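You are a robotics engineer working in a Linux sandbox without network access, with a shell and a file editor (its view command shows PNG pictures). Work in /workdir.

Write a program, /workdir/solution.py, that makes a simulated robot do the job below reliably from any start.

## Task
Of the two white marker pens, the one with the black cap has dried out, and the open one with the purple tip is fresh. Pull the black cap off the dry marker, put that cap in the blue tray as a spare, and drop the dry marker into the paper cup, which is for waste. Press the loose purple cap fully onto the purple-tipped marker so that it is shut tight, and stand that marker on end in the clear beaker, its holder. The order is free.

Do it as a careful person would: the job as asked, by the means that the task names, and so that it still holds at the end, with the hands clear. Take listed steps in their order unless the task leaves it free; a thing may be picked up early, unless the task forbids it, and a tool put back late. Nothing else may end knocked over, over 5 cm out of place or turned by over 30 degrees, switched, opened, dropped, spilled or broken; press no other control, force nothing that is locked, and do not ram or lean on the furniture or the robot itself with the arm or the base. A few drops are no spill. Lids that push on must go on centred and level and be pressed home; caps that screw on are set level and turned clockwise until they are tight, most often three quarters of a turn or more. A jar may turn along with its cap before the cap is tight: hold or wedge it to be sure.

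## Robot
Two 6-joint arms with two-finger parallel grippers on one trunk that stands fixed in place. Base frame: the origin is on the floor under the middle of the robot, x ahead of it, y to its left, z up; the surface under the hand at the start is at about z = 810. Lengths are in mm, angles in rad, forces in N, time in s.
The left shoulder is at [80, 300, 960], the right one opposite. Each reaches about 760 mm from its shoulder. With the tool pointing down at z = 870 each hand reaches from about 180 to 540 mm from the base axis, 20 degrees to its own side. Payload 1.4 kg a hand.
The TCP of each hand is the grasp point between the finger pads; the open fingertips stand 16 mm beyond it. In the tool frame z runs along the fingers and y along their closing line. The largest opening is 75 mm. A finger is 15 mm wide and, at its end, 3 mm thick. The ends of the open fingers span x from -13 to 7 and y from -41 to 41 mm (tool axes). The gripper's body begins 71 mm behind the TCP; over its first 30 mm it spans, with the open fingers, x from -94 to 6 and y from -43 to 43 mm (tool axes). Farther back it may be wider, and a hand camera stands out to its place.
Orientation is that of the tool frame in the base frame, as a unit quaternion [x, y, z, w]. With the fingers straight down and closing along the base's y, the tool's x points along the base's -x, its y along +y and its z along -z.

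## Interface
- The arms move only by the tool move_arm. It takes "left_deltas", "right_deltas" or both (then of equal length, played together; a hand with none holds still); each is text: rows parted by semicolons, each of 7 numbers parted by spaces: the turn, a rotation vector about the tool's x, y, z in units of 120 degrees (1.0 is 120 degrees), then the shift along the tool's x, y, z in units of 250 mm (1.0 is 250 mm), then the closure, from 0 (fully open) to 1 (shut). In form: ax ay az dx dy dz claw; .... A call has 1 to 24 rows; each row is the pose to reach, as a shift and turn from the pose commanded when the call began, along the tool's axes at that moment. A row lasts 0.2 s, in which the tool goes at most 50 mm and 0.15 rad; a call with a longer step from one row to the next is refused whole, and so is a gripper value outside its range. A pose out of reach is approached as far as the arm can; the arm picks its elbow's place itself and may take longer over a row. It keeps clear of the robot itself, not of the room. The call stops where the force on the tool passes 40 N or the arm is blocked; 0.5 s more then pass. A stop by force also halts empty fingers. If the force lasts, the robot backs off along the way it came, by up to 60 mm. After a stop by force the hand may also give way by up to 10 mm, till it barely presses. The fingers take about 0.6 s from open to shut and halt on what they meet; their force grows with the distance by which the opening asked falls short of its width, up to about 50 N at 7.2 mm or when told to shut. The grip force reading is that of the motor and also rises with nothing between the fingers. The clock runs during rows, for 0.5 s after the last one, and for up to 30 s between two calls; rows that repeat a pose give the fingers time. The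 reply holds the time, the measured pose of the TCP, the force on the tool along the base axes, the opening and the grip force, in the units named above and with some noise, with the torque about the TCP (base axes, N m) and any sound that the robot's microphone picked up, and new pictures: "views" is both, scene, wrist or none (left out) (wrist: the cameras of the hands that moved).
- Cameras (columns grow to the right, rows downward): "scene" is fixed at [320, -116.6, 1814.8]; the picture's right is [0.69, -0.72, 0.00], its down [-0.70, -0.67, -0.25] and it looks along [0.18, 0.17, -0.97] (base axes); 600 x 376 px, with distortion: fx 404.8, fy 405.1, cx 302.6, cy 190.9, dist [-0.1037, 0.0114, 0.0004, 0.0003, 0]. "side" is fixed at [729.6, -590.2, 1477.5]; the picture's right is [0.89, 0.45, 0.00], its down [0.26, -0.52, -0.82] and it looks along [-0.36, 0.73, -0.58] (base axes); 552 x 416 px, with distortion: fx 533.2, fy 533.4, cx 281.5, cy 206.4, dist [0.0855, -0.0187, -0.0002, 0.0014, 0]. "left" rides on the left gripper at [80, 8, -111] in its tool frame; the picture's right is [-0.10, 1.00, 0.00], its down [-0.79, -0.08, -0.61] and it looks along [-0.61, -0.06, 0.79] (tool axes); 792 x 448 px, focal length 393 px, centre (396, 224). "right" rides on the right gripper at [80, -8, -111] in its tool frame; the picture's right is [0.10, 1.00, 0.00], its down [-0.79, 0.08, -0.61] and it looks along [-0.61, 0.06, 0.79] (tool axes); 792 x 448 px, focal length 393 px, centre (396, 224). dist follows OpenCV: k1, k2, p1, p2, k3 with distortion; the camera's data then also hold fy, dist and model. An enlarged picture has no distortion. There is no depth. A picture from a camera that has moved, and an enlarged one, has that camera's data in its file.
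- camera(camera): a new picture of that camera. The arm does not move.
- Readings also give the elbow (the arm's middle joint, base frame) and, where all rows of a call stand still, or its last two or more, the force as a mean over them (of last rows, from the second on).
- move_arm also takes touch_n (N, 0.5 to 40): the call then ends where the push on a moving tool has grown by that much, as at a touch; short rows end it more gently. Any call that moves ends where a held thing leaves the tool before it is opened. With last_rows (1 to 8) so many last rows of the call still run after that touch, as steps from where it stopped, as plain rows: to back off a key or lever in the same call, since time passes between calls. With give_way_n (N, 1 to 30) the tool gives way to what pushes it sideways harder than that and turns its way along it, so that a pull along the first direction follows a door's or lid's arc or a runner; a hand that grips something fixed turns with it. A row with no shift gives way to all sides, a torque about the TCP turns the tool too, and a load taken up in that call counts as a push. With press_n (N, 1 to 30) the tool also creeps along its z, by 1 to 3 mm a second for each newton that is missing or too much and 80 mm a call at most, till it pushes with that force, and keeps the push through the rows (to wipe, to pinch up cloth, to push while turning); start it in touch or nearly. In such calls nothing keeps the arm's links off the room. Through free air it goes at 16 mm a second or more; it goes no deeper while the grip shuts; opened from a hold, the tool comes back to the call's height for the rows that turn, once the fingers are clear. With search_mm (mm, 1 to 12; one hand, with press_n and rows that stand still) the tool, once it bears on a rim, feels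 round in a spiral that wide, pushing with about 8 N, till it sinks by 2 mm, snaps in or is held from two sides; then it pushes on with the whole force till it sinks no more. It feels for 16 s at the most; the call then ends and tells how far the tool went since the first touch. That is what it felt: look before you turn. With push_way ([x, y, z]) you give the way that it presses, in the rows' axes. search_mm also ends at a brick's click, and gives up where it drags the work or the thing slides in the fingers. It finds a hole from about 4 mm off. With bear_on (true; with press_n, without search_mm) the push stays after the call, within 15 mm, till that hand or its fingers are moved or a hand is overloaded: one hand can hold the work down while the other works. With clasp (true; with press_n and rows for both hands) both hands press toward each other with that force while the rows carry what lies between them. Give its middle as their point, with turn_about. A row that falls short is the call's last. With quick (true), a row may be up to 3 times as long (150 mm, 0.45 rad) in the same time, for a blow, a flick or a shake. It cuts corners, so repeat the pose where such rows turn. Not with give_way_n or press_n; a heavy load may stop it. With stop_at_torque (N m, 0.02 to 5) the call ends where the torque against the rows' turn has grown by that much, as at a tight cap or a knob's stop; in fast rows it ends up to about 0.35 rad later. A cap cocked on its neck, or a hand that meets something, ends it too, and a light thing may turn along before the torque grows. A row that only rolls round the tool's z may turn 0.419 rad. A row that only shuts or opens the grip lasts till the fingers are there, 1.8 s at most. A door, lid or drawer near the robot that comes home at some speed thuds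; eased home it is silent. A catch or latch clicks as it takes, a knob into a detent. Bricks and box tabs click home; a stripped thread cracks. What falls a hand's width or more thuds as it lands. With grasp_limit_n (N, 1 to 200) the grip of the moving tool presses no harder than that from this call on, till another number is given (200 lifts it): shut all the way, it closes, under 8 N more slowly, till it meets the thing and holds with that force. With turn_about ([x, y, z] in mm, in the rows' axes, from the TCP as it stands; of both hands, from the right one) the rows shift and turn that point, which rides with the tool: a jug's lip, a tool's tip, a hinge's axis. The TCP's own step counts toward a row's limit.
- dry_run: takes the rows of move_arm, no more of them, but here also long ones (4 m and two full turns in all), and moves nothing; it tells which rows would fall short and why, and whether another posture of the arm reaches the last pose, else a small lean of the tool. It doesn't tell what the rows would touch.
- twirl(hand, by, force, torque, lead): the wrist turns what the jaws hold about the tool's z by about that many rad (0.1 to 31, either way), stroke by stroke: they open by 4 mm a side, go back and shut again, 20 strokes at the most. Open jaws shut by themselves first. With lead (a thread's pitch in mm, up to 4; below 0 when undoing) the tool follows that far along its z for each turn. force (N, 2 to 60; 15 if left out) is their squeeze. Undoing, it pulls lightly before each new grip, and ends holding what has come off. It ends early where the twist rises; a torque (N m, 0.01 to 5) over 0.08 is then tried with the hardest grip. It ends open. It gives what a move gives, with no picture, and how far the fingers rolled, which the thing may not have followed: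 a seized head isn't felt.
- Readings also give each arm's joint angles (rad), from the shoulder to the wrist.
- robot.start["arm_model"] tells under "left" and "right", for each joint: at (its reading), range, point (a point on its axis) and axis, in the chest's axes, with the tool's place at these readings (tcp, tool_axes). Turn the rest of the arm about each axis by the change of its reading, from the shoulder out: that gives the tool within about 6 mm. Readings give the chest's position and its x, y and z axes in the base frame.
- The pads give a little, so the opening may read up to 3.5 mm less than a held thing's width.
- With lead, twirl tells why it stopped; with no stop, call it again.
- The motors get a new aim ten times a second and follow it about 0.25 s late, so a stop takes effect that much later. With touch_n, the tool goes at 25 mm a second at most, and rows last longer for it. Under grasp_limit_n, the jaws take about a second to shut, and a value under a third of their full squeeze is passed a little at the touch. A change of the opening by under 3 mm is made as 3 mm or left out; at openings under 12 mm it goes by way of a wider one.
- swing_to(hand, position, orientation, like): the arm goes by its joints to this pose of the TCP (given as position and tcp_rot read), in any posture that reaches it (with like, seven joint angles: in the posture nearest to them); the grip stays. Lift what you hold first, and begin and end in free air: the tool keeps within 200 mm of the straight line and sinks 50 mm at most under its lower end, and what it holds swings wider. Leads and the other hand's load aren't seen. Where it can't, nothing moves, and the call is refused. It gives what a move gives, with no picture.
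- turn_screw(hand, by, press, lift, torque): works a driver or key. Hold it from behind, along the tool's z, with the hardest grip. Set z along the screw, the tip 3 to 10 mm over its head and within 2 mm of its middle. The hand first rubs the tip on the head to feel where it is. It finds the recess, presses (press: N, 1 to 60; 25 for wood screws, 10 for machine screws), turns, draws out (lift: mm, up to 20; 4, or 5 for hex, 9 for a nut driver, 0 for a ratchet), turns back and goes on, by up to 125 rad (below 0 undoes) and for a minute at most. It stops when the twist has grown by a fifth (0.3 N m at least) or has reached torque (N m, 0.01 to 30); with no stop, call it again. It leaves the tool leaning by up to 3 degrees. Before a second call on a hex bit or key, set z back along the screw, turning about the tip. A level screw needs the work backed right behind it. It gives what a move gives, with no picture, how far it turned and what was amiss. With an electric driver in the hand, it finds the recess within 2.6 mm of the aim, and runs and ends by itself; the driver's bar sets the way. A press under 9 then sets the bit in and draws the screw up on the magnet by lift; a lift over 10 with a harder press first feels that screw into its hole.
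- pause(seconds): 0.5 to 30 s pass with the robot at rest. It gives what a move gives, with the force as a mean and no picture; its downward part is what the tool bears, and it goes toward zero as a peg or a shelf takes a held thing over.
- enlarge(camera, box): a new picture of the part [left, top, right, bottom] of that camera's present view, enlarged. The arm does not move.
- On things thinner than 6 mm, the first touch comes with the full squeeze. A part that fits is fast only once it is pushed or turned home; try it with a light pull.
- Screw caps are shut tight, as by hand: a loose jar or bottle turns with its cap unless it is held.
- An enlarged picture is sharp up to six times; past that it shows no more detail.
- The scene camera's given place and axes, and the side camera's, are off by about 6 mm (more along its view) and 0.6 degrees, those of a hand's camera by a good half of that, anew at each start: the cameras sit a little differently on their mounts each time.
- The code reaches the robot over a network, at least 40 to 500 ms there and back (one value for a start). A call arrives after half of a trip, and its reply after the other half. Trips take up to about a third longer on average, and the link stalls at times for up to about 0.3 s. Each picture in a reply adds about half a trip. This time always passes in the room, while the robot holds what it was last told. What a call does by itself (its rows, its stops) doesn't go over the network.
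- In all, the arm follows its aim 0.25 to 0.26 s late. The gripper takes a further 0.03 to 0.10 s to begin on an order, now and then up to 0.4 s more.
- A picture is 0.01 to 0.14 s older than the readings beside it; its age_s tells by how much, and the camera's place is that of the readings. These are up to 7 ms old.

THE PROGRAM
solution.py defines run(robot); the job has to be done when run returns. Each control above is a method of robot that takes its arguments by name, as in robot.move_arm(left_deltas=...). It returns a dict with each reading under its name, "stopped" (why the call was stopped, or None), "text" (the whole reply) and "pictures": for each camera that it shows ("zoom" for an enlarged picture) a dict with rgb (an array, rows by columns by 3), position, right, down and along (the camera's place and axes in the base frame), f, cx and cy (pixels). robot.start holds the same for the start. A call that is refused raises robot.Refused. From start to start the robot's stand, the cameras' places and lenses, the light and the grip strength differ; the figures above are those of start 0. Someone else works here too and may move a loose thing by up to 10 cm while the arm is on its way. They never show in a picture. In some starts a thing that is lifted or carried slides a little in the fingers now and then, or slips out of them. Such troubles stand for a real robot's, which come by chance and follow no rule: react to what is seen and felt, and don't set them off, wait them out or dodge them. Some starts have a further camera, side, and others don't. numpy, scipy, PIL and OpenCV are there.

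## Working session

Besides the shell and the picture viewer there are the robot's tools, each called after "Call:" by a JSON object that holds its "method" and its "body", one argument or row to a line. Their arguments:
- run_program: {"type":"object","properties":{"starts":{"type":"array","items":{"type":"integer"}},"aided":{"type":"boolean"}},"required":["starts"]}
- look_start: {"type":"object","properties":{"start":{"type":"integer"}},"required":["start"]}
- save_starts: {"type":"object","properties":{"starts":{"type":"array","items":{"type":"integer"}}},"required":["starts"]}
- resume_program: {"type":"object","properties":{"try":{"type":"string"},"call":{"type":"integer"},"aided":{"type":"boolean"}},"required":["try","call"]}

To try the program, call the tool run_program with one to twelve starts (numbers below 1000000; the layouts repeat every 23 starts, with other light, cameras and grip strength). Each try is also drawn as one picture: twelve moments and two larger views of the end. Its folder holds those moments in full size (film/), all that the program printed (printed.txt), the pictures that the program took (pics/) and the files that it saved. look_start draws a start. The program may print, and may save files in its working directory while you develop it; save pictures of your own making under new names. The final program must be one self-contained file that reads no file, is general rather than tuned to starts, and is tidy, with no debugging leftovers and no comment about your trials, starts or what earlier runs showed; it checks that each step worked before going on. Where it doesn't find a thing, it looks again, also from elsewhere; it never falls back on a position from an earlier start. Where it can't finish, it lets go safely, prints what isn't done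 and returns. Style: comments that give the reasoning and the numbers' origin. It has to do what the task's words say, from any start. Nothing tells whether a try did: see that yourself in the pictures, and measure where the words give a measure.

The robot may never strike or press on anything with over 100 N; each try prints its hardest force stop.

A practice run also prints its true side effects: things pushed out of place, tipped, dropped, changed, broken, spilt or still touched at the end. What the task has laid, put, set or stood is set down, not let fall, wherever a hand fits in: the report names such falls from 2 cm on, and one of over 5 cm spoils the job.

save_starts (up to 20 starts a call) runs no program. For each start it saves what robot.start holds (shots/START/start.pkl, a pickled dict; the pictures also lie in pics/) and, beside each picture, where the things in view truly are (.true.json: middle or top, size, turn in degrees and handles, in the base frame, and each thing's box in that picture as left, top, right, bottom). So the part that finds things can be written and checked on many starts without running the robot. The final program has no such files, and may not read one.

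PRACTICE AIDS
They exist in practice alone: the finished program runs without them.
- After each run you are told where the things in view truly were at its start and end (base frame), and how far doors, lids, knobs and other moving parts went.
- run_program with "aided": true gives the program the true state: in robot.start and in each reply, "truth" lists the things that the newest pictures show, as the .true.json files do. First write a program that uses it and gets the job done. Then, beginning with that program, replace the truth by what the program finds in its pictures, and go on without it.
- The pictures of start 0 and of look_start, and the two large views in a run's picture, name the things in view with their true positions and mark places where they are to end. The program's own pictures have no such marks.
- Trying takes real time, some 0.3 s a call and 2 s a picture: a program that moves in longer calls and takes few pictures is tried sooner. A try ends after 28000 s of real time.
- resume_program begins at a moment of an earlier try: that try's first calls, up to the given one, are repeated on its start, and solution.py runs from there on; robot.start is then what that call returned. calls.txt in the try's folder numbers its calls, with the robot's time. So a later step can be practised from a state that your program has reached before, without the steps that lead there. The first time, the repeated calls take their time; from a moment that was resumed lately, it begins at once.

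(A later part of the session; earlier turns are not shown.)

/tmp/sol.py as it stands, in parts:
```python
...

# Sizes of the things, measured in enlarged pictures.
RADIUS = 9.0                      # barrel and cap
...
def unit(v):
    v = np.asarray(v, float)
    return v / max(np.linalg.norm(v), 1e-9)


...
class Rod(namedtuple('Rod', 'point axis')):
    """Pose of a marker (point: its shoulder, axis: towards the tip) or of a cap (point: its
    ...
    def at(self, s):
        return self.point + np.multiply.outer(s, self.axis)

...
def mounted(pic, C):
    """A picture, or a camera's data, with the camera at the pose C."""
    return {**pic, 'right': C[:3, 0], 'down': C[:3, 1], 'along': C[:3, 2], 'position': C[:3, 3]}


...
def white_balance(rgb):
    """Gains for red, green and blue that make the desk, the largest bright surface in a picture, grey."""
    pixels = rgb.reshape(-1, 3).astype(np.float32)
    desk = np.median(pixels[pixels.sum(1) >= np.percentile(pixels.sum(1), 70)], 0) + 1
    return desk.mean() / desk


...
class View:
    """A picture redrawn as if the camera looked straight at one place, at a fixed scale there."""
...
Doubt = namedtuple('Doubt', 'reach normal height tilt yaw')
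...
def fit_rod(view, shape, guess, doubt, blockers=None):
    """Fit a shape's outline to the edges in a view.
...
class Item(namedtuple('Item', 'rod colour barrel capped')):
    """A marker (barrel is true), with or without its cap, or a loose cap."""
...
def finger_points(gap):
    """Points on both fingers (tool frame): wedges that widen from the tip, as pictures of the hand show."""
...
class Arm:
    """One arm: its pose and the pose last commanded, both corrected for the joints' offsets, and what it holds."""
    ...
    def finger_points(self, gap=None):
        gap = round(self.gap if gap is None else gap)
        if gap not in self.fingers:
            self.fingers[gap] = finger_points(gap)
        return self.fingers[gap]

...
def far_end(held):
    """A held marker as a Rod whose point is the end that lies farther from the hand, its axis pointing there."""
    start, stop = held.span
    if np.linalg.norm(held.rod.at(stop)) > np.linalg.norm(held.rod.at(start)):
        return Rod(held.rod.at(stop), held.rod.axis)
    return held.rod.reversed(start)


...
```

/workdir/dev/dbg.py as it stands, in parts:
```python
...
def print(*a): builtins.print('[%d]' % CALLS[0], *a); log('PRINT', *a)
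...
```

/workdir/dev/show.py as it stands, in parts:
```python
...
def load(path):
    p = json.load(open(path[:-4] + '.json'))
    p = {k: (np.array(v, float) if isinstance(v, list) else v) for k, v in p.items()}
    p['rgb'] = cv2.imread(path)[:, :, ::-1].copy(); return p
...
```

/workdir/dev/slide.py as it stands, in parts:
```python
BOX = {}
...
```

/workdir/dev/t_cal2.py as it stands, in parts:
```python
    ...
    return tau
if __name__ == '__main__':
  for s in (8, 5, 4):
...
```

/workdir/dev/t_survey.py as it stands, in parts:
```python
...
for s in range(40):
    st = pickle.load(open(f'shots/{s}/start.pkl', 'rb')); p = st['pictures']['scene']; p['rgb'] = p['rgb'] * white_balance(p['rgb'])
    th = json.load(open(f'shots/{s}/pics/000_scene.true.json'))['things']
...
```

Call:
{"method": "run_program", "body": {
  "starts": [3,12,16,17,18,19],
  "aided": true
}}

```text
start 3: the program ran to its end; ended at 525 s after 303 calls; force stops 0; side effects: none; picture: runs/030_start3/film.png
truly, at the start (base frame, mm): marker middle [470.0, 161.0, 819.0], turned 0.0 degrees; paper cup middle [620.0, 110.0, 866.0], turned 0.0 degrees; marker middle [500.0, -89.0, 819.0], turned 0.0 degrees; beaker middle [560.0, -170.0, 875.0], turned 0.0 degrees; parts tray middle [550.0, 430.0, 845.0], turned 90.0 degrees; experiment module middle [590.0, -390.0, 860.0], turned 0.0 degrees; marker cap middle [470.0, 108.0, 819.0], turned 0.0 degrees; marker cap middle [460.0, 70.0, 831.0], turned 0.0 degrees; first desk right drawer middle [542.0, -230.0, 691.0], slid to 0.0 (shut 0.0, open 320.0); first desk left drawer middle [542.0, 370.0, 691.0], slid to 0.0 (shut 0.0, open 320.0); first power console direct voltage knob middle [751.0, -280.0,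 930.0], turned to 0.0 degrees (shut 0.0, open 240.0); first power console voltage knob middle [751.0, 330.0, 925.0], turned to -0.0 degrees (shut 0.0, open 228.0); first power console direct current switch middle [755.0, -180.0, 910.0], turned to -7.0 degrees (shut -7.0, open 7.0); first power console start button middle [755.0, 522.0, 890.0], slid to -0.0 (shut 0.0, open 3.0)
truly, at the end (base frame, mm): marker middle [629.0, 122.0, 871.0], turned -24.0 degrees; paper cup middle [620.0, 109.0, 866.0], turned 0.0 degrees; marker middle [548.0, -161.0, 872.0], turned -114.0 degrees; beaker middle [560.0, -170.0, 875.0], turned 0.0 degrees; parts tray middle [550.0, 430.0, 845.0], turned 90.0 degrees; marker cap middle [554.0, 428.0, 823.0], turned 89.0 degrees; fuse holder middle [459.0, -347.0, 680.0], turned -90.0 degrees; experiment module middle [590.0, -390.0, 860.0], turned 0.0 degrees
truly, parts that move: first desk right drawer slides from 0 (shut) to 320 (open) mm: 0 at the start, 0 to 0 on the way, 0 at the end; first desk left drawer slides from 0 (shut) to 320 (open) mm: 0 at the start, 0 to 0 on the way, 0 at the end; first power console direct voltage knob turns from 0 (shut) to 240 (open) degrees: 0 at the start, 0 to 0 on the way, 0 at the end; first power console voltage knob turns from 0 (shut) to 228 (open) degrees: -0 at the start, -0 to -0 on the way, -0 at the end; first power console direct current switch turns from -7 (shut) to 7 (open) degrees: -7 at the start, -7 to -7 on the way, -7 at the end; first power console start button slides from 0 (shut) to 3 (open) mm: -0 at the start, -0 to -0 on the way, -0 at the end; first contactor module stop button slides from 0 (shut) to 3 (open) mm: -0 at the start, -0 to -0 on the way, -0 at the end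; first reverse contactor plunger slides from 0 (shut) to 5 (open) mm: -0 at the start, -0 to -0 on the way, -0 at the end
[303] The purple marker is in the beaker.
[303] The black cap is in the tray.
[303] The black marker is in the cup.

start 12: the program ran to its end; ended at 442 s after 306 calls; force stops 0; side effects: none; picture: runs/030_start12/film.png
truly, at the start (base frame, mm): marker middle [470.0, 161.0, 819.0], turned 0.0 degrees; paper cup middle [620.0, 110.0, 866.0], turned 0.0 degrees; marker middle [500.0, -89.0, 819.0], turned 0.0 degrees; beaker middle [560.0, -170.0, 875.0], turned 0.0 degrees; parts tray middle [550.0, 430.0, 845.0], turned 90.0 degrees; experiment module middle [590.0, -390.0, 860.0], turned 0.0 degrees; marker cap middle [470.0, 108.0, 819.0], turned 0.0 degrees; marker cap middle [460.0, 70.0, 831.0], turned 0.0 degrees; first desk left drawer middle [542.0, 370.0, 691.0], slid to 0.0 (shut 0.0, open 320.0); first desk right drawer middle [542.0, -230.0, 691.0], slid to 0.0 (shut 0.0, open 320.0); first power console voltage knob middle [751.0, 330.0, 925.0], turned to -0.0 degrees (shut 0.0, open 228.0); first power console direct voltage knob middle [751.0, -280.0, 930.0], turned to 0.0 degrees (shut 0.0, open 240.0); first power console direct current switch middle [755.0, -180.0, 910.0], turned to -7.0 degrees (shut -7.0, open 7.0); first power console start button middle [755.0, 522.0, 890.0], slid to -0.0 (shut 0.0, open 3.0)
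truly, at the end (base frame, mm): marker middle [636.0, 116.0, 872.0], turned -34.0 degrees; paper cup middle [619.0, 109.0, 866.0], turned 0.0 degrees; marker middle [552.0, -170.0, 873.0], turned 7.0 degrees; beaker middle [560.0, -170.0, 875.0], turned 0.0 degrees; parts tray middle [550.0, 430.0, 845.0], turned 90.0 degrees; marker cap middle [548.0, 431.0, 823.0], turned 90.0 degrees
truly, parts that move: first desk left drawer slides from 0 (shut) to 320 (open) mm: 0 at the start, 0 to 0 on the way, 0 at the end; first desk right drawer slides from 0 (shut) to 320 (open) mm: 0 at the start, 0 to 0 on the way, 0 at the end; first power console voltage knob turns from 0 (shut) to 228 (open) degrees: -0 at the start, -0 to -0 on the way, -0 at the end; first power console direct voltage knob turns from 0 (shut) to 240 (open) degrees: 0 at the start, 0 to 0 on the way, 0 at the end; first power console direct current switch turns from -7 (shut) to 7 (open) degrees: -7 at the start, -7 to -7 on the way, -7 at the end; first power console start button slides from 0 (shut) to 3 (open) mm: -0 at the start, -0 to -0 on the way, -0 at the end; first contactor module stop button slides from 0 (shut) to 3 (open) mm: -0 at the start, -0 to -0 on the way, -0 at the end; first reverse contactor plunger slides from 0 (shut) to 5 (open) mm: -0 at the start, -0 to -0 on the way, -0 at the end
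[306] The purple marker is in the beaker.
[306] The black cap is in the tray.
[306] The black marker is in the cup.

start 16: the program ran to its end; ended at 530 s after 312 calls; force stops 0; side effects: none; picture: runs/030_start16/film.png
truly, at the start (base frame, mm): marker middle [370.0, 161.0, 819.0], turned 0.0 degrees; paper cup middle [520.0, 110.0, 866.0], turned 0.0 degrees; marker middle [400.0, -89.0, 819.0], turned 0.0 degrees; beaker middle [460.0, -170.0, 875.0], turned 0.0 degrees; parts tray middle [450.0, 430.0, 845.0], turned 90.0 degrees; marker cap middle [370.0, 108.0, 819.0], turned 0.0 degrees; experiment module middle [490.0, -390.0, 860.0], turned 0.0 degrees; first desk left drawer middle [442.0, 370.0, 691.0], slid to 0.0 (shut 0.0, open 320.0); marker cap middle [360.0, 70.0, 831.0], turned 0.0 degrees; first desk right drawer middle [442.0, -230.0, 691.0], slid to 0.0 (shut 0.0, open 320.0); first power console voltage knob middle [651.0, 330.0, 925.0], turned to -0.0 degrees (shut 0.0, open 228.0); first power console start button middle [655.0, 522.0, 890.0], slid to -0.0 (shut 0.0, open 3.0); first power console direct voltage knob middle [651.0, -280.0, 930.0], turned to 0.0 degrees (shut 0.0, open 240.0); first power console direct current switch middle [655.0, -180.0, 910.0], turned to -7.0 degrees (shut -7.0, open 7.0); first power console stop button middle [655.0, 580.0, 890.0], slid to -0.0 (shut 0.0, open 3.0); first power console emergency stop button middle [630.0, 645.0, 890.0], slid to 0.0 (shut 0.0, open 8.0)
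truly, at the end (base frame, mm): marker middle [519.0, 107.0, 867.0], turned -80.0 degrees; paper cup middle [521.0, 110.0, 866.0], turned 0.0 degrees; marker middle [463.0, -157.0, 873.0], turned -24.0 degrees; beaker middle [460.0, -170.0, 875.0], turned 0.0 degrees; parts tray middle [450.0, 430.0, 845.0], turned 90.0 degrees; marker cap middle [452.0, 430.0, 823.0], turned -180.0 degrees; experiment module middle [490.0, -390.0, 860.0], turned 0.0 degrees; first desk left drawer middle [442.0, 370.0, 691.0], slid to 0.0 (shut 0.0, open 320.0)
truly, parts that move: first desk left drawer slides from 0 (shut) to 320 (open) mm: 0 at the start, 0 to 0 on the way, 0 at the end; first desk right drawer slides from 0 (shut) to 320 (open) mm: 0 at the start, 0 to 0 on the way, 0 at the end; first power console voltage knob turns from 0 (shut) to 228 (open) degrees: -0 at the start, -0 to -0 on the way, -0 at the end; first power console start button slides from 0 (shut) to 3 (open) mm: -0 at the start, -0 to -0 on the way, -0 at the end; first power console direct voltage knob turns from 0 (shut) to 240 (open) degrees: 0 at the start, 0 to 0 on the way, 0 at the end; first power console direct current switch turns from -7 (shut) to 7 (open) degrees: -7 at the start, -7 to -7 on the way, -7 at the end; first power console stop button slides from 0 (shut) to 3 (open) mm: -0 at the start, -0 to -0 on the way, -0 at the end; first power console emergency stop button slides from 0 (shut) to 8 (open) mm: 0 at the start, 0 to 0 on the way, 0 at the end
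[312] The purple marker is in the beaker.
[312] The black cap is in the tray.
[312] The black marker is in the cup.

start 17: the program ran to its end; ended at 575 s after 328 calls; force stops 0; side effects: none; picture: runs/030_start17/film.png
truly, at the start (base frame, mm): marker middle [370.0, 161.0, 819.0], turned 0.0 degrees; paper cup middle [520.0, 110.0, 866.0], turned 0.0 degrees; marker middle [400.0, -89.0, 819.0], turned 0.0 degrees; beaker middle [460.0, -170.0, 875.0], turned 0.0 degrees; parts tray middle [450.0, 430.0, 845.0], turned 90.0 degrees; experiment module middle [490.0, -390.0, 860.0], turned 0.0 degrees; marker cap middle [370.0, 108.0, 819.0], turned 0.0 degrees; first desk left drawer middle [442.0, 370.0, 691.0], slid to 0.0 (shut 0.0, open 320.0); marker cap middle [360.0, 70.0, 831.0], turned 0.0 degrees; first desk right drawer middle [442.0, -230.0, 691.0], slid to 0.0 (shut 0.0, open 320.0); first power console voltage knob middle [651.0, 330.0, 925.0], turned to -0.0 degrees (shut 0.0, open 228.0); first power console start button middle [655.0, 522.0, 890.0], slid to -0.0 (shut 0.0, open 3.0); first power console direct voltage knob middle [651.0, -280.0, 930.0], turned to 0.0 degrees (shut 0.0, open 240.0); first power console direct current switch middle [655.0, -180.0, 910.0], turned to -7.0 degrees (shut -7.0, open 7.0); first power console stop button middle [655.0, 580.0, 890.0], slid to -0.0 (shut 0.0, open 3.0); first power console emergency stop button middle [630.0, 645.0, 890.0], slid to 0.0 (shut 0.0, open 8.0)
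truly, at the end (base frame, mm): marker middle [523.0, 129.0, 873.0], turned -16.0 degrees; paper cup middle [520.0, 110.0, 866.0], turned 0.0 degrees; marker middle [450.0, -169.0, 871.0], turned -60.0 degrees; beaker middle [460.0, -170.0, 875.0], turned 0.0 degrees; parts tray middle [450.0, 430.0, 845.0], turned 90.0 degrees; marker cap middle [456.0, 431.0, 823.0], turned 179.0 degrees; experiment module middle [490.0, -390.0, 860.0], turned 0.0 degrees; first desk left drawer middle [442.0, 370.0, 691.0], slid to 0.0 (shut 0.0, open 320.0); marker cap middle [430.0, -175.0, 920.0], turned -43.0 degrees
truly, parts that move: first desk left drawer slides from 0 (shut) to 320 (open) mm: 0 at the start, 0 to 0 on the way, 0 at the end; first desk right drawer slides from 0 (shut) to 320 (open) mm: 0 at the start, 0 to 0 on the way, 0 at the end; first power console voltage knob turns from 0 (shut) to 228 (open) degrees: -0 at the start, -0 to -0 on the way, -0 at the end; first power console start button slides from 0 (shut) to 3 (open) mm: -0 at the start, -0 to -0 on the way, -0 at the end; first power console direct voltage knob turns from 0 (shut) to 240 (open) degrees: 0 at the start, 0 to 0 on the way, 0 at the end; first power console direct current switch turns from -7 (shut) to 7 (open) degrees: -7 at the start, -7 to -7 on the way, -7 at the end; first power console stop button slides from 0 (shut) to 3 (open) mm: -0 at the start, -0 to -0 on the way, -0 at the end; first power console emergency stop button slides from 0 (shut) to 8 (open) mm: 0 at the start, 0 to 0 on the way, 0 at the end
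[328] The purple marker is in the beaker.
[328] The black cap is in the tray.
[328] The black marker is in the cup.

start 18: the program ran to its end; ended at 551 s after 359 calls; force stops 0; side effects: none; picture: runs/030_start18/film.png
truly, at the start (base frame, mm): marker middle [420.0, 161.0, 819.0], turned 0.0 degrees; paper cup middle [570.0, 110.0, 866.0], turned 0.0 degrees; marker middle [450.0, -89.0, 819.0], turned 0.0 degrees; beaker middle [510.0, -170.0, 875.0], turned 0.0 degrees; experiment module middle [540.0, -390.0, 860.0], turned 0.0 degrees; first desk right drawer middle [492.0, -230.0, 691.0], slid to 0.0 (shut 0.0, open 320.0); marker cap middle [420.0, 108.0, 819.0], turned 0.0 degrees; parts tray middle [500.0, 430.0, 845.0], turned 90.0 degrees; marker cap middle [410.0, 70.0, 831.0], turned 0.0 degrees; first desk left drawer middle [492.0, 370.0, 691.0], slid to 0.0 (shut 0.0, open 320.0); first power console direct voltage knob middle [701.0, -280.0, 930.0], turned to 0.0 degrees (shut 0.0, open 240.0); first power console direct current switch middle [705.0, -180.0, 910.0], turned to -7.0 degrees (shut -7.0, open 7.0); first power console voltage knob middle [701.0, 330.0, 925.0], turned to -0.0 degrees (shut 0.0, open 228.0)
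truly, at the end (base frame, mm): marker middle [579.0, 122.0, 872.0], turned -39.0 degrees; paper cup middle [569.0, 109.0, 866.0], turned 0.0 degrees; marker middle [506.0, -173.0, 873.0], turned -3.0 degrees; beaker middle [510.0, -170.0, 875.0], turned 0.0 degrees; parts tray middle [500.0, 430.0, 845.0], turned 90.0 degrees; marker cap middle [497.0, 425.0, 823.0], turned -179.0 degrees; experiment module middle [540.0, -390.0, 860.0], turned 0.0 degrees; first desk left drawer middle [492.0, 370.0, 691.0], slid to 0.0 (shut 0.0, open 320.0)
truly, parts that move: first desk right drawer slides from 0 (shut) to 320 (open) mm: 0 at the start, 0 to 0 on the way, 0 at the end; first desk left drawer slides from 0 (shut) to 320 (open) mm: 0 at the start, 0 to 0 on the way, 0 at the end; first power console direct voltage knob turns from 0 (shut) to 240 (open) degrees: 0 at the start, 0 to 0 on the way, 0 at the end; first power console direct current switch turns from -7 (shut) to 7 (open) degrees: -7 at the start, -7 to -7 on the way, -7 at the end; first power console voltage knob turns from 0 (shut) to 228 (open) degrees: -0 at the start, -0 to -0 on the way, -0 at the end; first power console start button slides from 0 (shut) to 3 (open) mm: -0 at the start, -0 to -0 on the way, -0 at the end; first reverse contactor plunger slides from 0 (shut) to 5 (open) mm: -0 at the start, -0 to -0 on the way, -0 at the end; first contactor module stop button slides from 0 (shut) to 3 (open) mm: -0 at the start, -0 to -0 on the way, -0 at the end
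[359] The purple marker is in the beaker.
[359] The black cap is in the tray.
[359] The black marker is in the cup.

start 19: the program ran to its end; ended at 414 s after 308 calls; force stops 0; side effects: none; picture: runs/030_start19/film.png
truly, at the start (base frame, mm): marker middle [420.0, 161.0, 819.0], turned 0.0 degrees; paper cup middle [570.0, 110.0, 866.0], turned 0.0 degrees; marker middle [450.0, -89.0, 819.0], turned 0.0 degrees; beaker middle [510.0, -170.0, 875.0], turned 0.0 degrees; experiment module middle [540.0, -390.0, 860.0], turned 0.0 degrees; first desk right drawer middle [492.0, -230.0, 691.0], slid to 0.0 (shut 0.0, open 320.0); marker cap middle [420.0, 108.0, 819.0], turned 0.0 degrees; parts tray middle [500.0, 430.0, 845.0], turned 90.0 degrees; marker cap middle [410.0, 70.0, 831.0], turned 0.0 degrees; first desk left drawer middle [492.0, 370.0, 691.0], slid to 0.0 (shut 0.0, open 320.0); first power console direct voltage knob middle [701.0, -280.0, 930.0], turned to 0.0 degrees (shut 0.0, open 240.0); first power console direct current switch middle [705.0, -180.0, 910.0], turned to -7.0 degrees (shut -7.0, open 7.0); first power console voltage knob middle [701.0, 330.0, 925.0], turned to -0.0 degrees (shut 0.0, open 228.0)
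truly, at the end (base frame, mm): marker middle [577.0, 122.0, 871.0], turned -29.0 degrees; paper cup middle [569.0, 109.0, 866.0], turned 0.0 degrees; marker middle [509.0, -178.0, 873.0], turned -63.0 degrees; beaker middle [510.0, -170.0, 875.0], turned 0.0 degrees; parts tray middle [500.0, 430.0, 845.0], turned 90.0 degrees; marker cap middle [503.0, 428.0, 823.0], turned -180.0 degrees; experiment module middle [540.0, -390.0, 860.0], turned 0.0 degrees; fuse holder middle [409.0, -347.0, 680.0], turned -90.0 degrees; first desk left drawer middle [492.0, 370.0, 691.0], slid to 0.0 (shut 0.0, open 320.0)
truly, parts that move: first desk right drawer slides from 0 (shut) to 320 (open) mm: 0 at the start, 0 to 0 on the way, 0 at the end; first desk left drawer slides from 0 (shut) to 320 (open) mm: 0 at the start, 0 to 0 on the way, 0 at the end; first power console direct voltage knob turns from 0 (shut) to 240 (open) degrees: 0 at the start, 0 to 0 on the way, 0 at the end; first power console direct current switch turns from -7 (shut) to 7 (open) degrees: -7 at the start, -7 to -7 on the way, -7 at the end; first power console voltage knob turns from 0 (shut) to 228 (open) degrees: -0 at the start, -0 to -0 on the way, -0 at the end; first voltmeter input switch turns from -7 (shut) to 7 (open) degrees: -7 at the start, -7 to -7 on the way, -7 at the end; first power console start button slides from 0 (shut) to 3 (open) mm: -0 at the start, -0 to -0 on the way, -0 at the end; first resistance box hundreds knob turns from 0 (shut) to 270 (open) degrees: 270 at the start, 270 to 270 on the way, 270 at the end
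[308] The purple marker is in the beaker.
[308] The black cap is in the tray.
[308] The black marker is in the cup.
```

```bash
cd /workdir && python - <<'E'
import re,glob
for s in (3,12,16,17,18,19):
    print('==',s); last={}
    for l in open(f'runs/030_start{s}/trace.txt'):
        m=re.match(r'\[(\d+) .*BOX (\w+) (\w+ \w+) (\[.*?\]|None) (.*)',l)
        if m:
            k=m[2],m[3]; b=eval(m[4])
            if k not in last or b is None or last[k] is None or max(abs(x-y) for x,y in zip(b,last[k]))>5:
                print(m[1],*k,b,re.sub(' +',' ',m[5]))
                last[k]=b
E
grep "TRUE.*locate_held right purple\|TRUE deliver \[" runs/030_start17/trace.txt | sed 's/  */ /g' | cut -c1-220
```

```text
== 3
72 right purple cap None gap 16.7 off [ 8. 1. -5.] tilt 0/0 g [0.5 0. 0.9]
78 right purple cap None gap 16.7 off [ 4. 3. -8.] tilt 1/0 g [ 0.5 -0. 0.9]
98 left purple marker None gap 16.4 off [ 5. -1. -2.] tilt 90/91 g [0.6 0. 0.8]
104 left purple marker None gap 16.4 off [ 2. -3. -4.] tilt 74/74 g [0.8 0.2 0.6]
107 right purple cap None gap 16.7 off [ 5. -3. -9.] tilt 74/74 g [ 0.2 -1. 0.2]
111 left purple marker None gap 16.4 off [ 2. -5. 7.] tilt 83/82 g [0.7 0.3 0.7]
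148 left purple marker None gap 32.5 off [-3. -9. 8.] tilt 74/74 g [0.8 0.2 0.6]
157 right purple marker None gap 16.7 off [ 8. -1. -8.] tilt 15/14 g [ 0.7 -0.1 0.7]
163 right purple marker None gap 16.7 off [ 10. -0. -11.] tilt 14/23 g [ 0.8 -0. 0.6]
166 right purple marker None gap 16.7 off [ 10. 2. -12.] tilt 8/16 g [ 0.7 -0. 0.7]
168 right purple marker None gap 16.7 off [ 10. 1. -11.] tilt 2/11 g [ 0.6 -0. 0.8]
170 right purple marker None gap 16.7 off [ 10. 1. -11.] tilt 0/9 g [ 0.6 -0. 0.8]
178 right purple marker None gap 31.6 off [ 25. -3. -22.] tilt 1/20 g [ 0.6 -0. 0.8]
205 left black marker None gap 16.7 off [-0. -1. -1.] tilt 90/90 g [0.2 0. 1. ]
213 left black marker None gap 16.7 off [-0. 2. -3.] tilt 101/100 g [-0.1 0.7 0.7]
234 left black cap None gap 16.7 off [ 1. -2. -3.] tilt 78/77 g [0.4 0. 0.9]
237 left black cap None gap 16.7 off [ 1. 1. -3.] tilt 78/77 g [0.4 0. 0.9]
246 left black cap None gap 31.6 off [ 4. -7. 1.] tilt 78/90 g [ 0.4 -0. 0.9]
258 right black marker None gap 17.1 off [ 5. 5. -2.] tilt 165/165 g [ 1. -0. 0.3]
263 right black marker None gap 17.1 off [ 5. 5. -1.] tilt 166/166 g [ 1. -0. 0.3]
266 right black marker None gap 17.1 off [ 5. 2. -2.] tilt 165/165 g [1. 0. 0.3]
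269 right black marker None gap 17.1 off [ 6. 2. -1.] tilt 172/173 g [0.9 0. 0.4]
271 right black marker None gap 17.1 off [ 6. 2. -1.] tilt 178/178 g [ 0.9 -0. 0.5]
273 right black marker None gap 17.1 off [ 6. 3. -1.] tilt 179/180 g [0.9 0. 0.5]
276 right black marker None gap 31.9 off [10. 6. 21.] tilt 180/162 g [0.9 0. 0.5]
== 12
69 right purple cap None gap 16.9 off [ 3. -2. -6.] tilt 1/1 g [0.5 0. 0.9]
75 right purple cap None gap 16.8 off [ 0. 1. -7.] tilt 0/0 g [ 0.5 -0. 0.9]
97 left purple marker None gap 16.4 off [ 4. 1. -1.] tilt 90/91 g [0.6 0. 0.8]
104 left purple marker None gap 16.4 off [-0. -1. -2.] tilt 84/84 g [ 0.4 -0.9 0.3]
107 right purple cap None gap 16.8 off [ 0. -2. -5.] tilt 84/84 g [-0. -1. 0.1]
111 left purple marker None gap 16.4 off [-4. -5. -1.] tilt 92/93 g [ 0.2 -0.9 0.4]
147 left purple marker None gap 32.5 off [-8. -5. 1.] tilt 85/84 g [ 0.4 -0.9 0.3]
156 right purple marker None gap 16.8 off [ 6. 3. -10.] tilt 15/14 g [ 0.7 -0. 0.7]
164 right purple marker None gap 16.8 off [ 6. 3. -10.] tilt 8/6 g [ 0.6 -0. 0.8]
166 right purple marker None gap 16.8 off [ 6. 2. -10.] tilt 2/2 g [0.5 0. 0.9]
168 right purple marker None gap 16.8 off [ 6. 0. -9.] tilt 0/1 g [ 0.5 -0. 0.9]
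177 right purple marker None gap 31.8 off [ 3. 0. -12.] tilt 1/0 g [ 0.5 -0. 0.9]
205 left black marker None gap 16.7 off [ 3. 1. -1.] tilt 90/90 g [0.2 0. 1. ]
212 left black marker None gap 16.7 off [ 6. 2. -2.] tilt 100/98 g [-0. 0.6 0.8]
233 left black cap None gap 16.7 off [ 5. -3. -3.] tilt 78/79 g [0.4 0. 0.9]
236 left black cap None gap 16.7 off [ 4. -3. -2.] tilt 78/79 g [0.4 0. 0.9]
245 left black cap None gap 31.7 off [ 7. -4. 1.] tilt 78/90 g [0.4 0. 0.9]
257 right black marker None gap 16.7 off [3. 2. 1.] tilt 150/152 g [ 1. -0. 0.]
262 right black marker None gap 16.7 off [3. 2. 0.] tilt 151/153 g [ 1. -0. 0.]
265 right black marker None gap 16.7 off [ 3. -1. 1.] tilt 150/152 g [ 1. -0. 0.]
267 right black marker None gap 16.7 off [ 3. -1. 1.] tilt 165/167 g [1. 0. 0.3]
269 right black marker None gap 16.7 off [ 1. -2. 4.] tilt 176/178 g [ 0.9 -0. 0.4]
271 right black marker None gap 16.7 off [ 2. -5. 8.] tilt 179/179 g [ 0.9 -0. 0.5]
275 right black marker None gap 31.7 off [ 7. -4. 24.] tilt 179/164 g [ 0.9 -0. 0.5]
== 16
68 right purple cap None gap 16.7 off [ 2. -4. -1.] tilt 0/0 g [ 0.5 -0. 0.9]
74 right purple cap None gap 16.7 off [ 0. 1. -4.] tilt 0/1 g [ 0.5 -0. 0.9]
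95 left purple marker None gap 16.5 off [-1. 1. -1.] tilt 90/90 g [0.6 0. 0.8]
101 left purple marker None gap 16.5 off [-2. -3. -1.] tilt 74/73 g [0.8 0.3 0.5]
104 right purple cap None gap 16.7 off [-2. -2. -5.] tilt 74/74 g [ 0.3 -0.9 0.1]
108 left purple marker None gap 16.5 off [-3. 5. 4.] tilt 82/81 g [0.7 0.3 0.6]
152 left purple marker None gap 32.3 off [-7. -0. 8.] tilt 74/74 g [0.8 0.3 0.6]
161 right purple marker None gap 16.7 off [-2. -0. -7.] tilt 15/14 g [0.6 0.2 0.8]
167 right purple marker None gap 16.7 off [ 1. -0. -3.] tilt 15/19 g [0.7 0.2 0.7]
169 right purple marker None gap 16.7 off [ 3. -2. -4.] tilt 8/14 g [0.7 0.1 0.7]
171 right purple marker None gap 16.7 off [ 5. -1. -2.] tilt 2/9 g [0.6 0. 0.8]
173 right purple marker None gap 16.7 off [ 2. -2. -5.] tilt 0/8 g [ 0.6 -0. 0.8]
181 right purple marker None gap 31.9 off [-16. 6. 10.] tilt 0/5 g [ 0.6 -0. 0.8]
211 left black marker None gap 16.7 off [ 1. -1. -2.] tilt 90/89 g [-0. 0. 1.]
219 left black marker None gap 16.7 off [ 4. 1. -5.] tilt 98/97 g [-0.1 0.3 0.9]
239 left black cap None gap 16.7 off [ 3. 3. -5.] tilt 78/77 g [ 0.2 -0. 1. ]
242 left black cap None gap 16.7 off [ 2. 2. -6.] tilt 78/77 g [0.2 0. 1. ]
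252 left black cap None gap 31.9 off [ 4. 1. -7.] tilt 78/90 g [0.2 0. 1. ]
264 right black marker None gap 16.9 off [-6. -2. 8.] tilt 180/179 g [ 0.9 -0. 0.5]
269 right black marker None gap 16.9 off [ 1. 0. 11.] tilt 171/178 g [ 0.9 -0. 0.5]
272 right black marker None gap 16.9 off [ 2. -2. 13.] tilt 180/173 g [ 0.9 -0. 0.4]
274 right black marker None gap 16.9 off [ 1. -2. 13.] tilt 180/172 g [ 0.9 -0. 0.4]
276 right black marker None gap 16.9 off [ 1. -2. 12.] tilt 180/173 g [ 0.9 -0. 0.4]
281 right black marker None gap 31.9 off [31. -3. 14.] tilt 180/150 g [ 0.9 -0. 0.4]
== 17
72 right purple cap None gap 16.8 off [ 0. -1. -2.] tilt 0/0 g [0.5 0. 0.9]
78 right purple cap None gap 16.8 off [-0. 2. -5.] tilt 0/1 g [0.5 0. 0.9]
97 left purple marker None gap 16.5 off [ 6. 2. -2.] tilt 90/90 g [0.6 0. 0.8]
103 left purple marker None gap 16.5 off [ 5. -2. -3.] tilt 71/71 g [ 0.8 -0.3 0.5]
106 right purple cap None gap 16.8 off [-1. -2. -3.] tilt 71/71 g [ 0.5 -0.9 0.1]
110 left purple marker None gap 16.5 off [0. 1. 4.] tilt 80/79 g [ 0.7 -0.3 0.6]
173 left purple marker None gap 32.3 off [-5. 2. 3.] tilt 72/71 g [ 0.8 -0.3 0.5]
182 right purple marker None gap 16.8 off [ 1. 2. -3.] tilt 0/1 g [ 0.5 -0. 0.9]
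188 right purple marker None gap 16.8 off [ 4. 2. -6.] tilt 0/7 g [ 0.6 -0. 0.8]
190 right purple marker None gap 16.8 off [ 4. 2. -5.] tilt 0/7 g [ 0.6 -0. 0.8]
192 right purple marker None gap 16.8 off [ 4. 1. -6.] tilt 1/8 g [ 0.6 -0. 0.8]
194 right purple marker None gap 16.8 off [ 4. 1. -6.] tilt 0/7 g [ 0.6 -0. 0.8]
201 right purple marker None gap 31.7 off [ 27. 5. -20.] tilt 1/24 g [ 0.6 -0. 0.8]
228 left black marker None gap 16.8 off [0. 2. 1.] tilt 90/90 g [-0. -0. 1.]
235 left black marker None gap 16.8 off [3. 1. 1.] tilt 103/102 g [-0.2 0.3 0.9]
256 left black cap None gap 16.8 off [ 5. 1. -1.] tilt 78/78 g [ 0.2 -0. 1. ]
259 left black cap None gap 16.8 off [ 3. 0. -1.] tilt 78/77 g [0.2 0. 1. ]
267 left black cap None gap 31.7 off [8. 0. 3.] tilt 78/90 g [0.2 0. 1. ]
279 right black marker None gap 16.8 off [-4. 1. 7.] tilt 180/179 g [ 0.9 -0. 0.5]
284 right black marker None gap 16.8 off [-4. 1. 6.] tilt 179/179 g [ 0.9 -0. 0.5]
287 right black marker None gap 16.8 off [-3. -2. 5.] tilt 180/179 g [ 0.9 -0. 0.5]
289 right black marker None gap 16.8 off [-3. -2. 6.] tilt 180/179 g [ 0.9 -0. 0.5]
291 right black marker None gap 16.8 off [-3. -2. 5.] tilt 180/179 g [0.9 0. 0.5]
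293 right black marker None gap 16.8 off [-4. -1. 5.] tilt 180/179 g [ 0.9 -0. 0.5]
298 right black marker None gap 32.0 off [ 3. 4. 23.] tilt 180/166 g [ 0.9 -0. 0.5]
== 18
66 right purple cap None gap 16.7 off [ 4. -1. -5.] tilt 0/1 g [ 0.5 -0. 0.9]
73 right purple cap None gap 16.7 off [ 1. 1. -8.] tilt 0/1 g [0.5 0. 0.9]
90 left purple marker None gap 16.5 off [ 5. -1. -1.] tilt 89/90 g [0.6 0. 0.8]
96 left purple marker None gap 16.5 off [ 1. -2. -1.] tilt 84/85 g [ 0.6 -0.4 0.7]
99 right purple cap None gap 16.7 off [ 2. -2. -6.] tilt 83/83 g [ 0.1 -1. 0.1]
104 left purple marker None gap 16.5 off [ 1. -3. -1.] tilt 92/92 g [ 0.5 -0.4 0.7]
143 left purple marker None gap 32.5 off [-3. -4. 1.] tilt 84/84 g [ 0.6 -0.4 0.6]
153 right purple marker None gap 16.7 off [ 3. 4. -4.] tilt 14/14 g [0.6 0.1 0.8]
159 right purple marker None gap 16.7 off [ 5. 3. -6.] tilt 15/14 g [0.6 0.1 0.7]
162 right purple marker None gap 16.7 off [ 3. 4. -5.] tilt 15/14 g [0.7 0.1 0.7]
165 right purple marker None gap 16.7 off [ 4. 2. -5.] tilt 8/7 g [0.6 0.1 0.8]
167 right purple marker None gap 16.7 off [ 4. 1. -5.] tilt 2/2 g [0.5 0. 0.9]
169 right purple marker None gap 16.7 off [ 4. 1. -5.] tilt 0/1 g [0.5 0. 0.9]
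177 right purple marker None gap 31.7 off [ 1. -1. -11.] tilt 0/0 g [ 0.5 -0. 0.9]
224 left black marker None gap 16.7 off [ 1. -2. 1.] tilt 90/90 g [0. 0. 1.]
231 left black marker None gap 16.7 off [ 6. 2. -1.] tilt 101/101 g [-0.2 0.3 0.9]
253 left black cap None gap 16.7 off [ 7. 2. -2.] tilt 78/78 g [ 0.2 -0. 1. ]
256 left black cap None gap 16.7 off [ 6. 1. -1.] tilt 78/78 g [0.2 0. 1. ]
264 left black cap None gap 31.7 off [ 8. 1. -2.] tilt 78/90 g [0.2 0. 1. ]
277 right black marker None gap 16.5 off [4. 2. 2.] tilt 180/178 g [ 0.9 -0. 0.5]
282 right black marker None gap 16.5 off [5. 1. 3.] tilt 179/177 g [ 0.9 -0. 0.5]
285 right black marker None gap 16.5 off [3. 1. 2.] tilt 180/178 g [0.9 0. 0.5]
287 right black marker None gap 16.5 off [ 5. -1. 3.] tilt 179/177 g [ 0.9 -0. 0.5]
292 right black marker None gap 16.5 off [ 4. -2. 2.] tilt 180/178 g [ 0.9 -0. 0.5]
294 right black marker None gap 16.5 off [4. 1. 3.] tilt 180/178 g [ 0.9 -0. 0.5]
300 right black marker None gap 31.5 off [ 4. 3. 20.] tilt 180/163 g [0.9 0. 0.5]
== 19
68 right purple cap None gap 16.8 off [ 5. -2. -2.] tilt 0/2 g [0.5 0. 0.9]
75 right purple cap None gap 16.8 off [ 4. 3. -6.] tilt 0/1 g [ 0.5 -0. 0.9]
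91 left purple marker None gap 16.5 off [ 8. 4. -1.] tilt 90/90 g [0.6 0. 0.8]
97 left purple marker None gap 16.5 off [ 4. 1. -2.] tilt 73/73 g [0.8 0.1 0.6]
100 right purple cap None gap 16.8 off [ 6. 0. -3.] tilt 73/72 g [ 0.5 -0.9 0. ]
104 left purple marker None gap 16.5 off [ 3. -3. 4.] tilt 81/80 g [0.7 0.1 0.7]
141 left purple marker None gap 32.4 off [-3. -4. 7.] tilt 73/72 g [0.8 0.1 0.6]
151 right purple marker None gap 16.8 off [ 2. 2. -11.] tilt 15/15 g [0.7 0.1 0.7]
157 right purple marker None gap 16.8 off [ 1. 4. -11.] tilt 14/14 g [0.7 0.1 0.7]
160 right purple marker None gap 16.8 off [ 1. 2. -11.] tilt 15/15 g [0.7 0.1 0.7]
162 right purple marker None gap 16.8 off [ 2. 2. -11.] tilt 7/7 g [0.6 0.1 0.8]
164 right purple marker None gap 16.8 off [ 1. 1. -11.] tilt 2/2 g [0.5 0. 0.9]
166 right purple marker None gap 16.8 off [ 2. 1. -10.] tilt 0/1 g [0.5 0. 0.9]
176 right purple marker None gap 31.8 off [ -1. -2. -13.] tilt 0/1 g [0.5 0. 0.9]
205 left black marker None gap 16.8 off [3. 2. 1.] tilt 90/90 g [-0. 0. 1.]
213 left black marker None gap 16.8 off [4. 1. 2.] tilt 108/108 g [-0.3 0.3 0.9]
236 left black cap None gap 16.8 off [ 5. 1. -1.] tilt 78/78 g [0.2 0. 1. ]
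239 left black cap None gap 16.8 off [ 5. 1. -1.] tilt 78/78 g [ 0.2 -0. 1. ]
247 left black cap None gap 31.8 off [ 7. -5. 3.] tilt 78/90 g [ 0.2 -0. 1. ]
259 right black marker None gap 16.5 off [ 3. -1. -0.] tilt 165/167 g [ 1. -0. 0.3]
264 right black marker None gap 16.5 off [5. 0. 2.] tilt 166/168 g [1. 0. 0.3]
267 right black marker None gap 16.5 off [ 3. 2. -0.] tilt 166/168 g [1. 0. 0.3]
270 right black marker None gap 16.5 off [ 3. 1. -1.] tilt 172/174 g [0.9 0. 0.4]
272 right black marker None gap 16.5 off [ 3. -0. -0.] tilt 177/179 g [ 0.9 -0. 0.5]
274 right black marker None gap 16.5 off [ 3. -1. -0.] tilt 179/178 g [0.9 0. 0.5]
278 right black marker None gap 32.4 off [ 9. 6. 20.] tilt 179/161 g [0.9 0. 0.5]
[183 631s] TRUE before locate_held right purple marker: off(tool) [ 2.3 2.6 -3.4] tilt believed 0 true 1 cap off [ 1.5 2.4 -2.9] len 53.0 axis true [-0.49 -0.01 -0.87] believed [-0.48 -0. -0.88]
[185 634s] TRUE locate_held right purple marker: off(tool) [-2.3 3.2 -1.7] tilt believed 9 true 1 cap off [ 3.6 2.5 -5.6] len 53.0 axis true [-0.49 -0.01 -0.87] believed [-0.6 0.01 -0.8 ]
[203 680s] TRUE deliver [('', [370.0, 161.0, 819.0], 0.0, 90), ('', [450.0, -169.0, 871.0], -60.0, 24), (' cap', [430.0, -175.0, 920.0], -43.0, 24), (' cap', [370.0, 108.0, 819.0], 0.0, 90)]
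[300 979s] TRUE deliver [('', [523.0, 129.0, 873.0], -16.0, 166), ('', [450.0, -169.0, 871.0], -60.0, 24), (' cap', [430.0, -175.0, 920.0], -43.0, 24), (' cap', [456.0, 431.0, 823.0], 179.0, 90)]
```

```bash
cd /workdir && cat runs/030_start17/calls.txt | sed -n 180,190p | cut -c1-150; ls runs/030_start17/pics | sed -n 1,6p; cat runs/029_start14/pics/296_zoom.json | cut -c1-600; echo; grep -h "/locate_held" runs/030*/trace.txt | sed 's/  */ /g'
```

```text
180 364.5 s move_arm
181 368.1 s move_arm
182 368.4 s camera
183 368.9 s camera
184 369.3 s enlarge
185 369.9 s camera
186 370.3 s enlarge
187 373.0 s move_arm
188 373.3 s camera
189 376.0 s move_arm
190 376.3 s camera
000_left.json
000_left.png
000_right.json
000_right.png
000_scene.json
000_scene.png
{"position": [72.0, -111.9, 1784.4], "right": [0.4745, -0.8803, 0.0], "down": [-0.791, -0.4264, -0.4388], "along": [0.3863, 0.2082, -0.8986], "f": 1947.9, "cx": 1010.6, "cy": 25.0, "age_s": 0.116}

[159 497s] /locate_held -> None purple marker+ [ 7.2 1.3 36.9] [-0.48 -0. -0.88] fit#45
[259 753s] /locate_held -> None black marker [59.8 0. 38.3] [0.87 0. 0.5 ] fit#55
[163 553s] /locate_held -> None purple marker+ [11.5 0.8 32.7] [-0.6 0. -0.8] fit#49
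[266 877s] /locate_held -> None black marker [53.8 0. 29.9] [ 0.93 -0.01 0.37] fit#59
[184 633s] /locate_held -> None purple marker+ [10.2 -0.8 34.1] [-0.6 0.01 -0.8 ] fit#51
[281 935s] /locate_held -> None black marker [59.8 0. 38.3] [0.87 0. 0.5 ] fit#60
[156 495s] /locate_held -> None purple marker+ [10. -1.2 30.4] [-0.47 -0. -0.88] fit#47
[279 846s] /locate_held -> None black marker [59.8 0. 38.3] [0.87 0. 0.5 ] fit#61
[154 451s] /locate_held -> None purple marker+ [14.3 0.3 38.5] [-0.49 -0. -0.87] fit#46
[261 705s] /locate_held -> None black marker [59.8 0. 38.3] [0.87 0. 0.5 ] fit#55
[159 555s] /locate_held -> None purple marker+ [ 9.8 0.7 34. ] [-0.61 0.01 -0.79] fit#46
[260 862s] /locate_held -> None black marker [59.8 0. 38.3] [0.87 0. 0.5 ] fit#55
```

```bash
cd /workdir && cat > dev/t_held.py <<'E'
import sys,glob,json,re,pickle
sys.path.insert(0,'/tmp')
from sol import *
import sol
np.set_printoptions(precision=2,suppress=True,linewidth=170)
def cases():
    out=[]
    for d in sorted(glob.glob('runs/029*')+glob.glob('runs/030*')):
        calls=[l.split() for l in open(d+'/calls.txt')]
        en=[int(c[0]) for c in calls if c[0].isdigit() and c[3]=='enlarge']
        zs=sorted(glob.glob(d+'/pics/*_zoom.png'))
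        if len(en)!=len(zs): print(d,len(en),len(zs))
        s=int(d.split('start')[1]); start=pickle.load(open(f'shots/{s}/start.pkl','rb'))
        arm=Arm('right',start); g=white_balance(start['pictures']['right']['rgb'])
        for l in open(d+'/trace.txt'):
            if '/locate_held' in l:
                n=int(l[1:].split()[0]); f=zs[en.index(n)]
                pic=json.load(open(f[:-3]+'json')); pic['rgb']=cv2.imread(f)[:,:,::-1]*g
                pic=mounted(pic,arm.mount)
                it=Item(Rod(np.array([11.,0,35]),unit([-0.49,0,-0.87])),'purple',True,True) if 'purple' in l else Item(Rod(np.array([59.8,0,38.3]),unit([0.87,0,0.5])),'black',True,False)
                fing=arm.finger_points(17)
                out.append((d,pic,it,(fing,np.zeros(len(fing)))))
    return out
if __name__=='__main__':
  for d,pic,it,bl in sorted(cases(),key=lambda c:c[2].colour):
    near=it.rod.at(-it.rod.point@it.rod.axis)+25*far_end(it).axis
    v=View(pic,near,170); s=d[5:]+' '+it.colour[0]
    for doubt in (Doubt(6,None,3,0.03,0.0),Doubt(18,None,6,0.15,0.0),Doubt(18,None,6,0.15,0.05),Doubt(18,None,3,0.15,0.11)):
        f=fit_rod(v,it.shape,it.rod,doubt,bl)
        s+=' | %.2f %5.1f° %s'%(f.quality,np.degrees(np.cross(it.rod.axis,f.rod.axis)[1]),(f.rod.at(-it.rod.point@it.rod.axis)).round(0))
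    print(s)
E
python dev/t_held.py
```

```text
029_start11 b | 1.00   0.0° [-3. -1.  3.] | 1.00  -8.5° [ 2. -2.  0.] | 0.97  -6.7° [ 1. -2.  1.] | 0.97  -3.7° [ 0. -1.  2.]
029_start13 b | 0.97  -0.0° [-5.  2.  1.] | 0.97  -0.0° [-5.  2.  1.] | 0.97  -0.2° [-5.  2.  1.] | 0.97  -0.4° [-4.  2.  1.]
029_start14 b | 0.97   0.0° [-3. -2.  5.] | 1.00  -8.5° [-0. -2.  2.] | 0.91  -6.7° [-1. -2.  3.] | 0.97  -3.7° [-1. -2.  3.]
029_start15 b | 0.94   0.0° [-2.  2.  4.] | 1.00  -8.5° [0. 1. 1.] | 0.97  -6.8° [-1.  1.  1.] | 0.97  -3.8° [-1.  1.  2.]
030_start12 b | 0.91   0.0° [-3.  1.  1.] | 0.91   8.5° [-6.  1.  5.] | 0.94   6.9° [-6.  1.  4.] | 0.97   4.8° [-5.  1.  3.]
030_start16 b | 0.94   0.0° [-7. -2. -1.] | 0.94  -8.5° [-3. -2. -5.] | 1.00  -6.4° [-4. -2. -4.] | 1.00  -3.0° [-6. -2. -2.]
030_start17 b | 0.94  -0.0° [-1. -3.  3.] | 0.94  -8.5° [ 2. -3. -1.] | 0.88  -6.9° [ 2. -3. -0.] | 0.88  -4.1° [ 0. -3.  1.]
030_start18 b | 0.94   0.0° [-4. -3.  3.] | 0.97   8.5° [-9. -3.  8.] | 0.97   6.9° [-8. -3.  7.] | 0.97  -3.6° [-1. -3.  3.]
030_start19 b | 1.00   0.0° [-4. -0.  2.] | 1.00   8.5° [-8.  0.  7.] | 1.00   6.8° [-8.  0.  6.] | 1.00   4.0° [-6. -0.  4.]
030_start3 b | 0.94  -0.0° [-2. -0.  6.] | 1.00  -8.5° [ 1. -0.  3.] | 1.00  -6.9° [ 0. -1.  4.] | 0.97  -4.3° [ 0. -1.  4.]
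029_start11 p | 0.85   0.0° [-5. -1.  3.] | 0.87   8.5° [-8. -1.  5.] | 0.89   6.7° [-7. -1.  5.] | 0.85   1.6° [-5. -1.  4.]
029_start13 p | 0.81  -0.0° [-7.  3.  1.] | 0.80   8.5° [-16.   4.  17.] | 0.78   8.4° [-15.   5.  16.] | 0.84  -3.8° [-5.  3. -0.]
029_start14 p | 0.84   0.0° [-7. -1. -0.] | 0.84   0.0° [-6. -1. -1.] | 0.83   2.0° [-8. -1.  1.] | 0.86   3.7° [-9. -1.  3.]
029_start15 p | 0.85   0.0° [-5.  2.  0.] | 0.84   0.0° [-4.  2. -1.] | 0.84   0.7° [-5.  2. -1.] | 0.85   1.7° [-6.  2.  2.]
030_start12 p | 0.97   0.0° [-7.  1. -2.] | 0.97   0.0° [-7.  1. -3.] | 0.94   3.0° [-8.  1. -1.] | 0.92   3.9° [-9.  1. -0.]
030_start16 p | 0.73   0.0° [-6. -1.  1.] | 0.71   0.0° [-6. -1.  1.] | 0.55   0.5° [-12.  -1.  15.] | 0.76   0.9° [-7. -2.  2.]
030_start17 p | 0.80   0.0° [-6. -3. -0.] | 0.63   8.5° [-16.  -2.  19.] | 0.72  11.2° [-17.  -3.  20.] | 0.83   5.6° [-9. -2.  4.]
030_start18 p | 0.94   0.0° [-10.  -3.   1.] | 0.94   0.0° [-10.  -3.   1.] | 0.97   3.1° [-12.  -3.   2.] | 0.94   4.8° [-12.  -3.   2.]
030_start19 p | 1.00   0.0° [-8. -0.  2.] | 1.00   0.0° [-8. -0.  2.] | 0.95   3.2° [-9.  0.  3.] | 0.94   4.5° [-10.   0.   3.]
030_start3 p | 0.84   0.0° [-7.  0.  2.] | 0.91   8.5° [-12.   0.   9.] | 0.89   6.9° [-11.   0.   8.] | 0.91   5.9° [-11.   0.   7.]
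```

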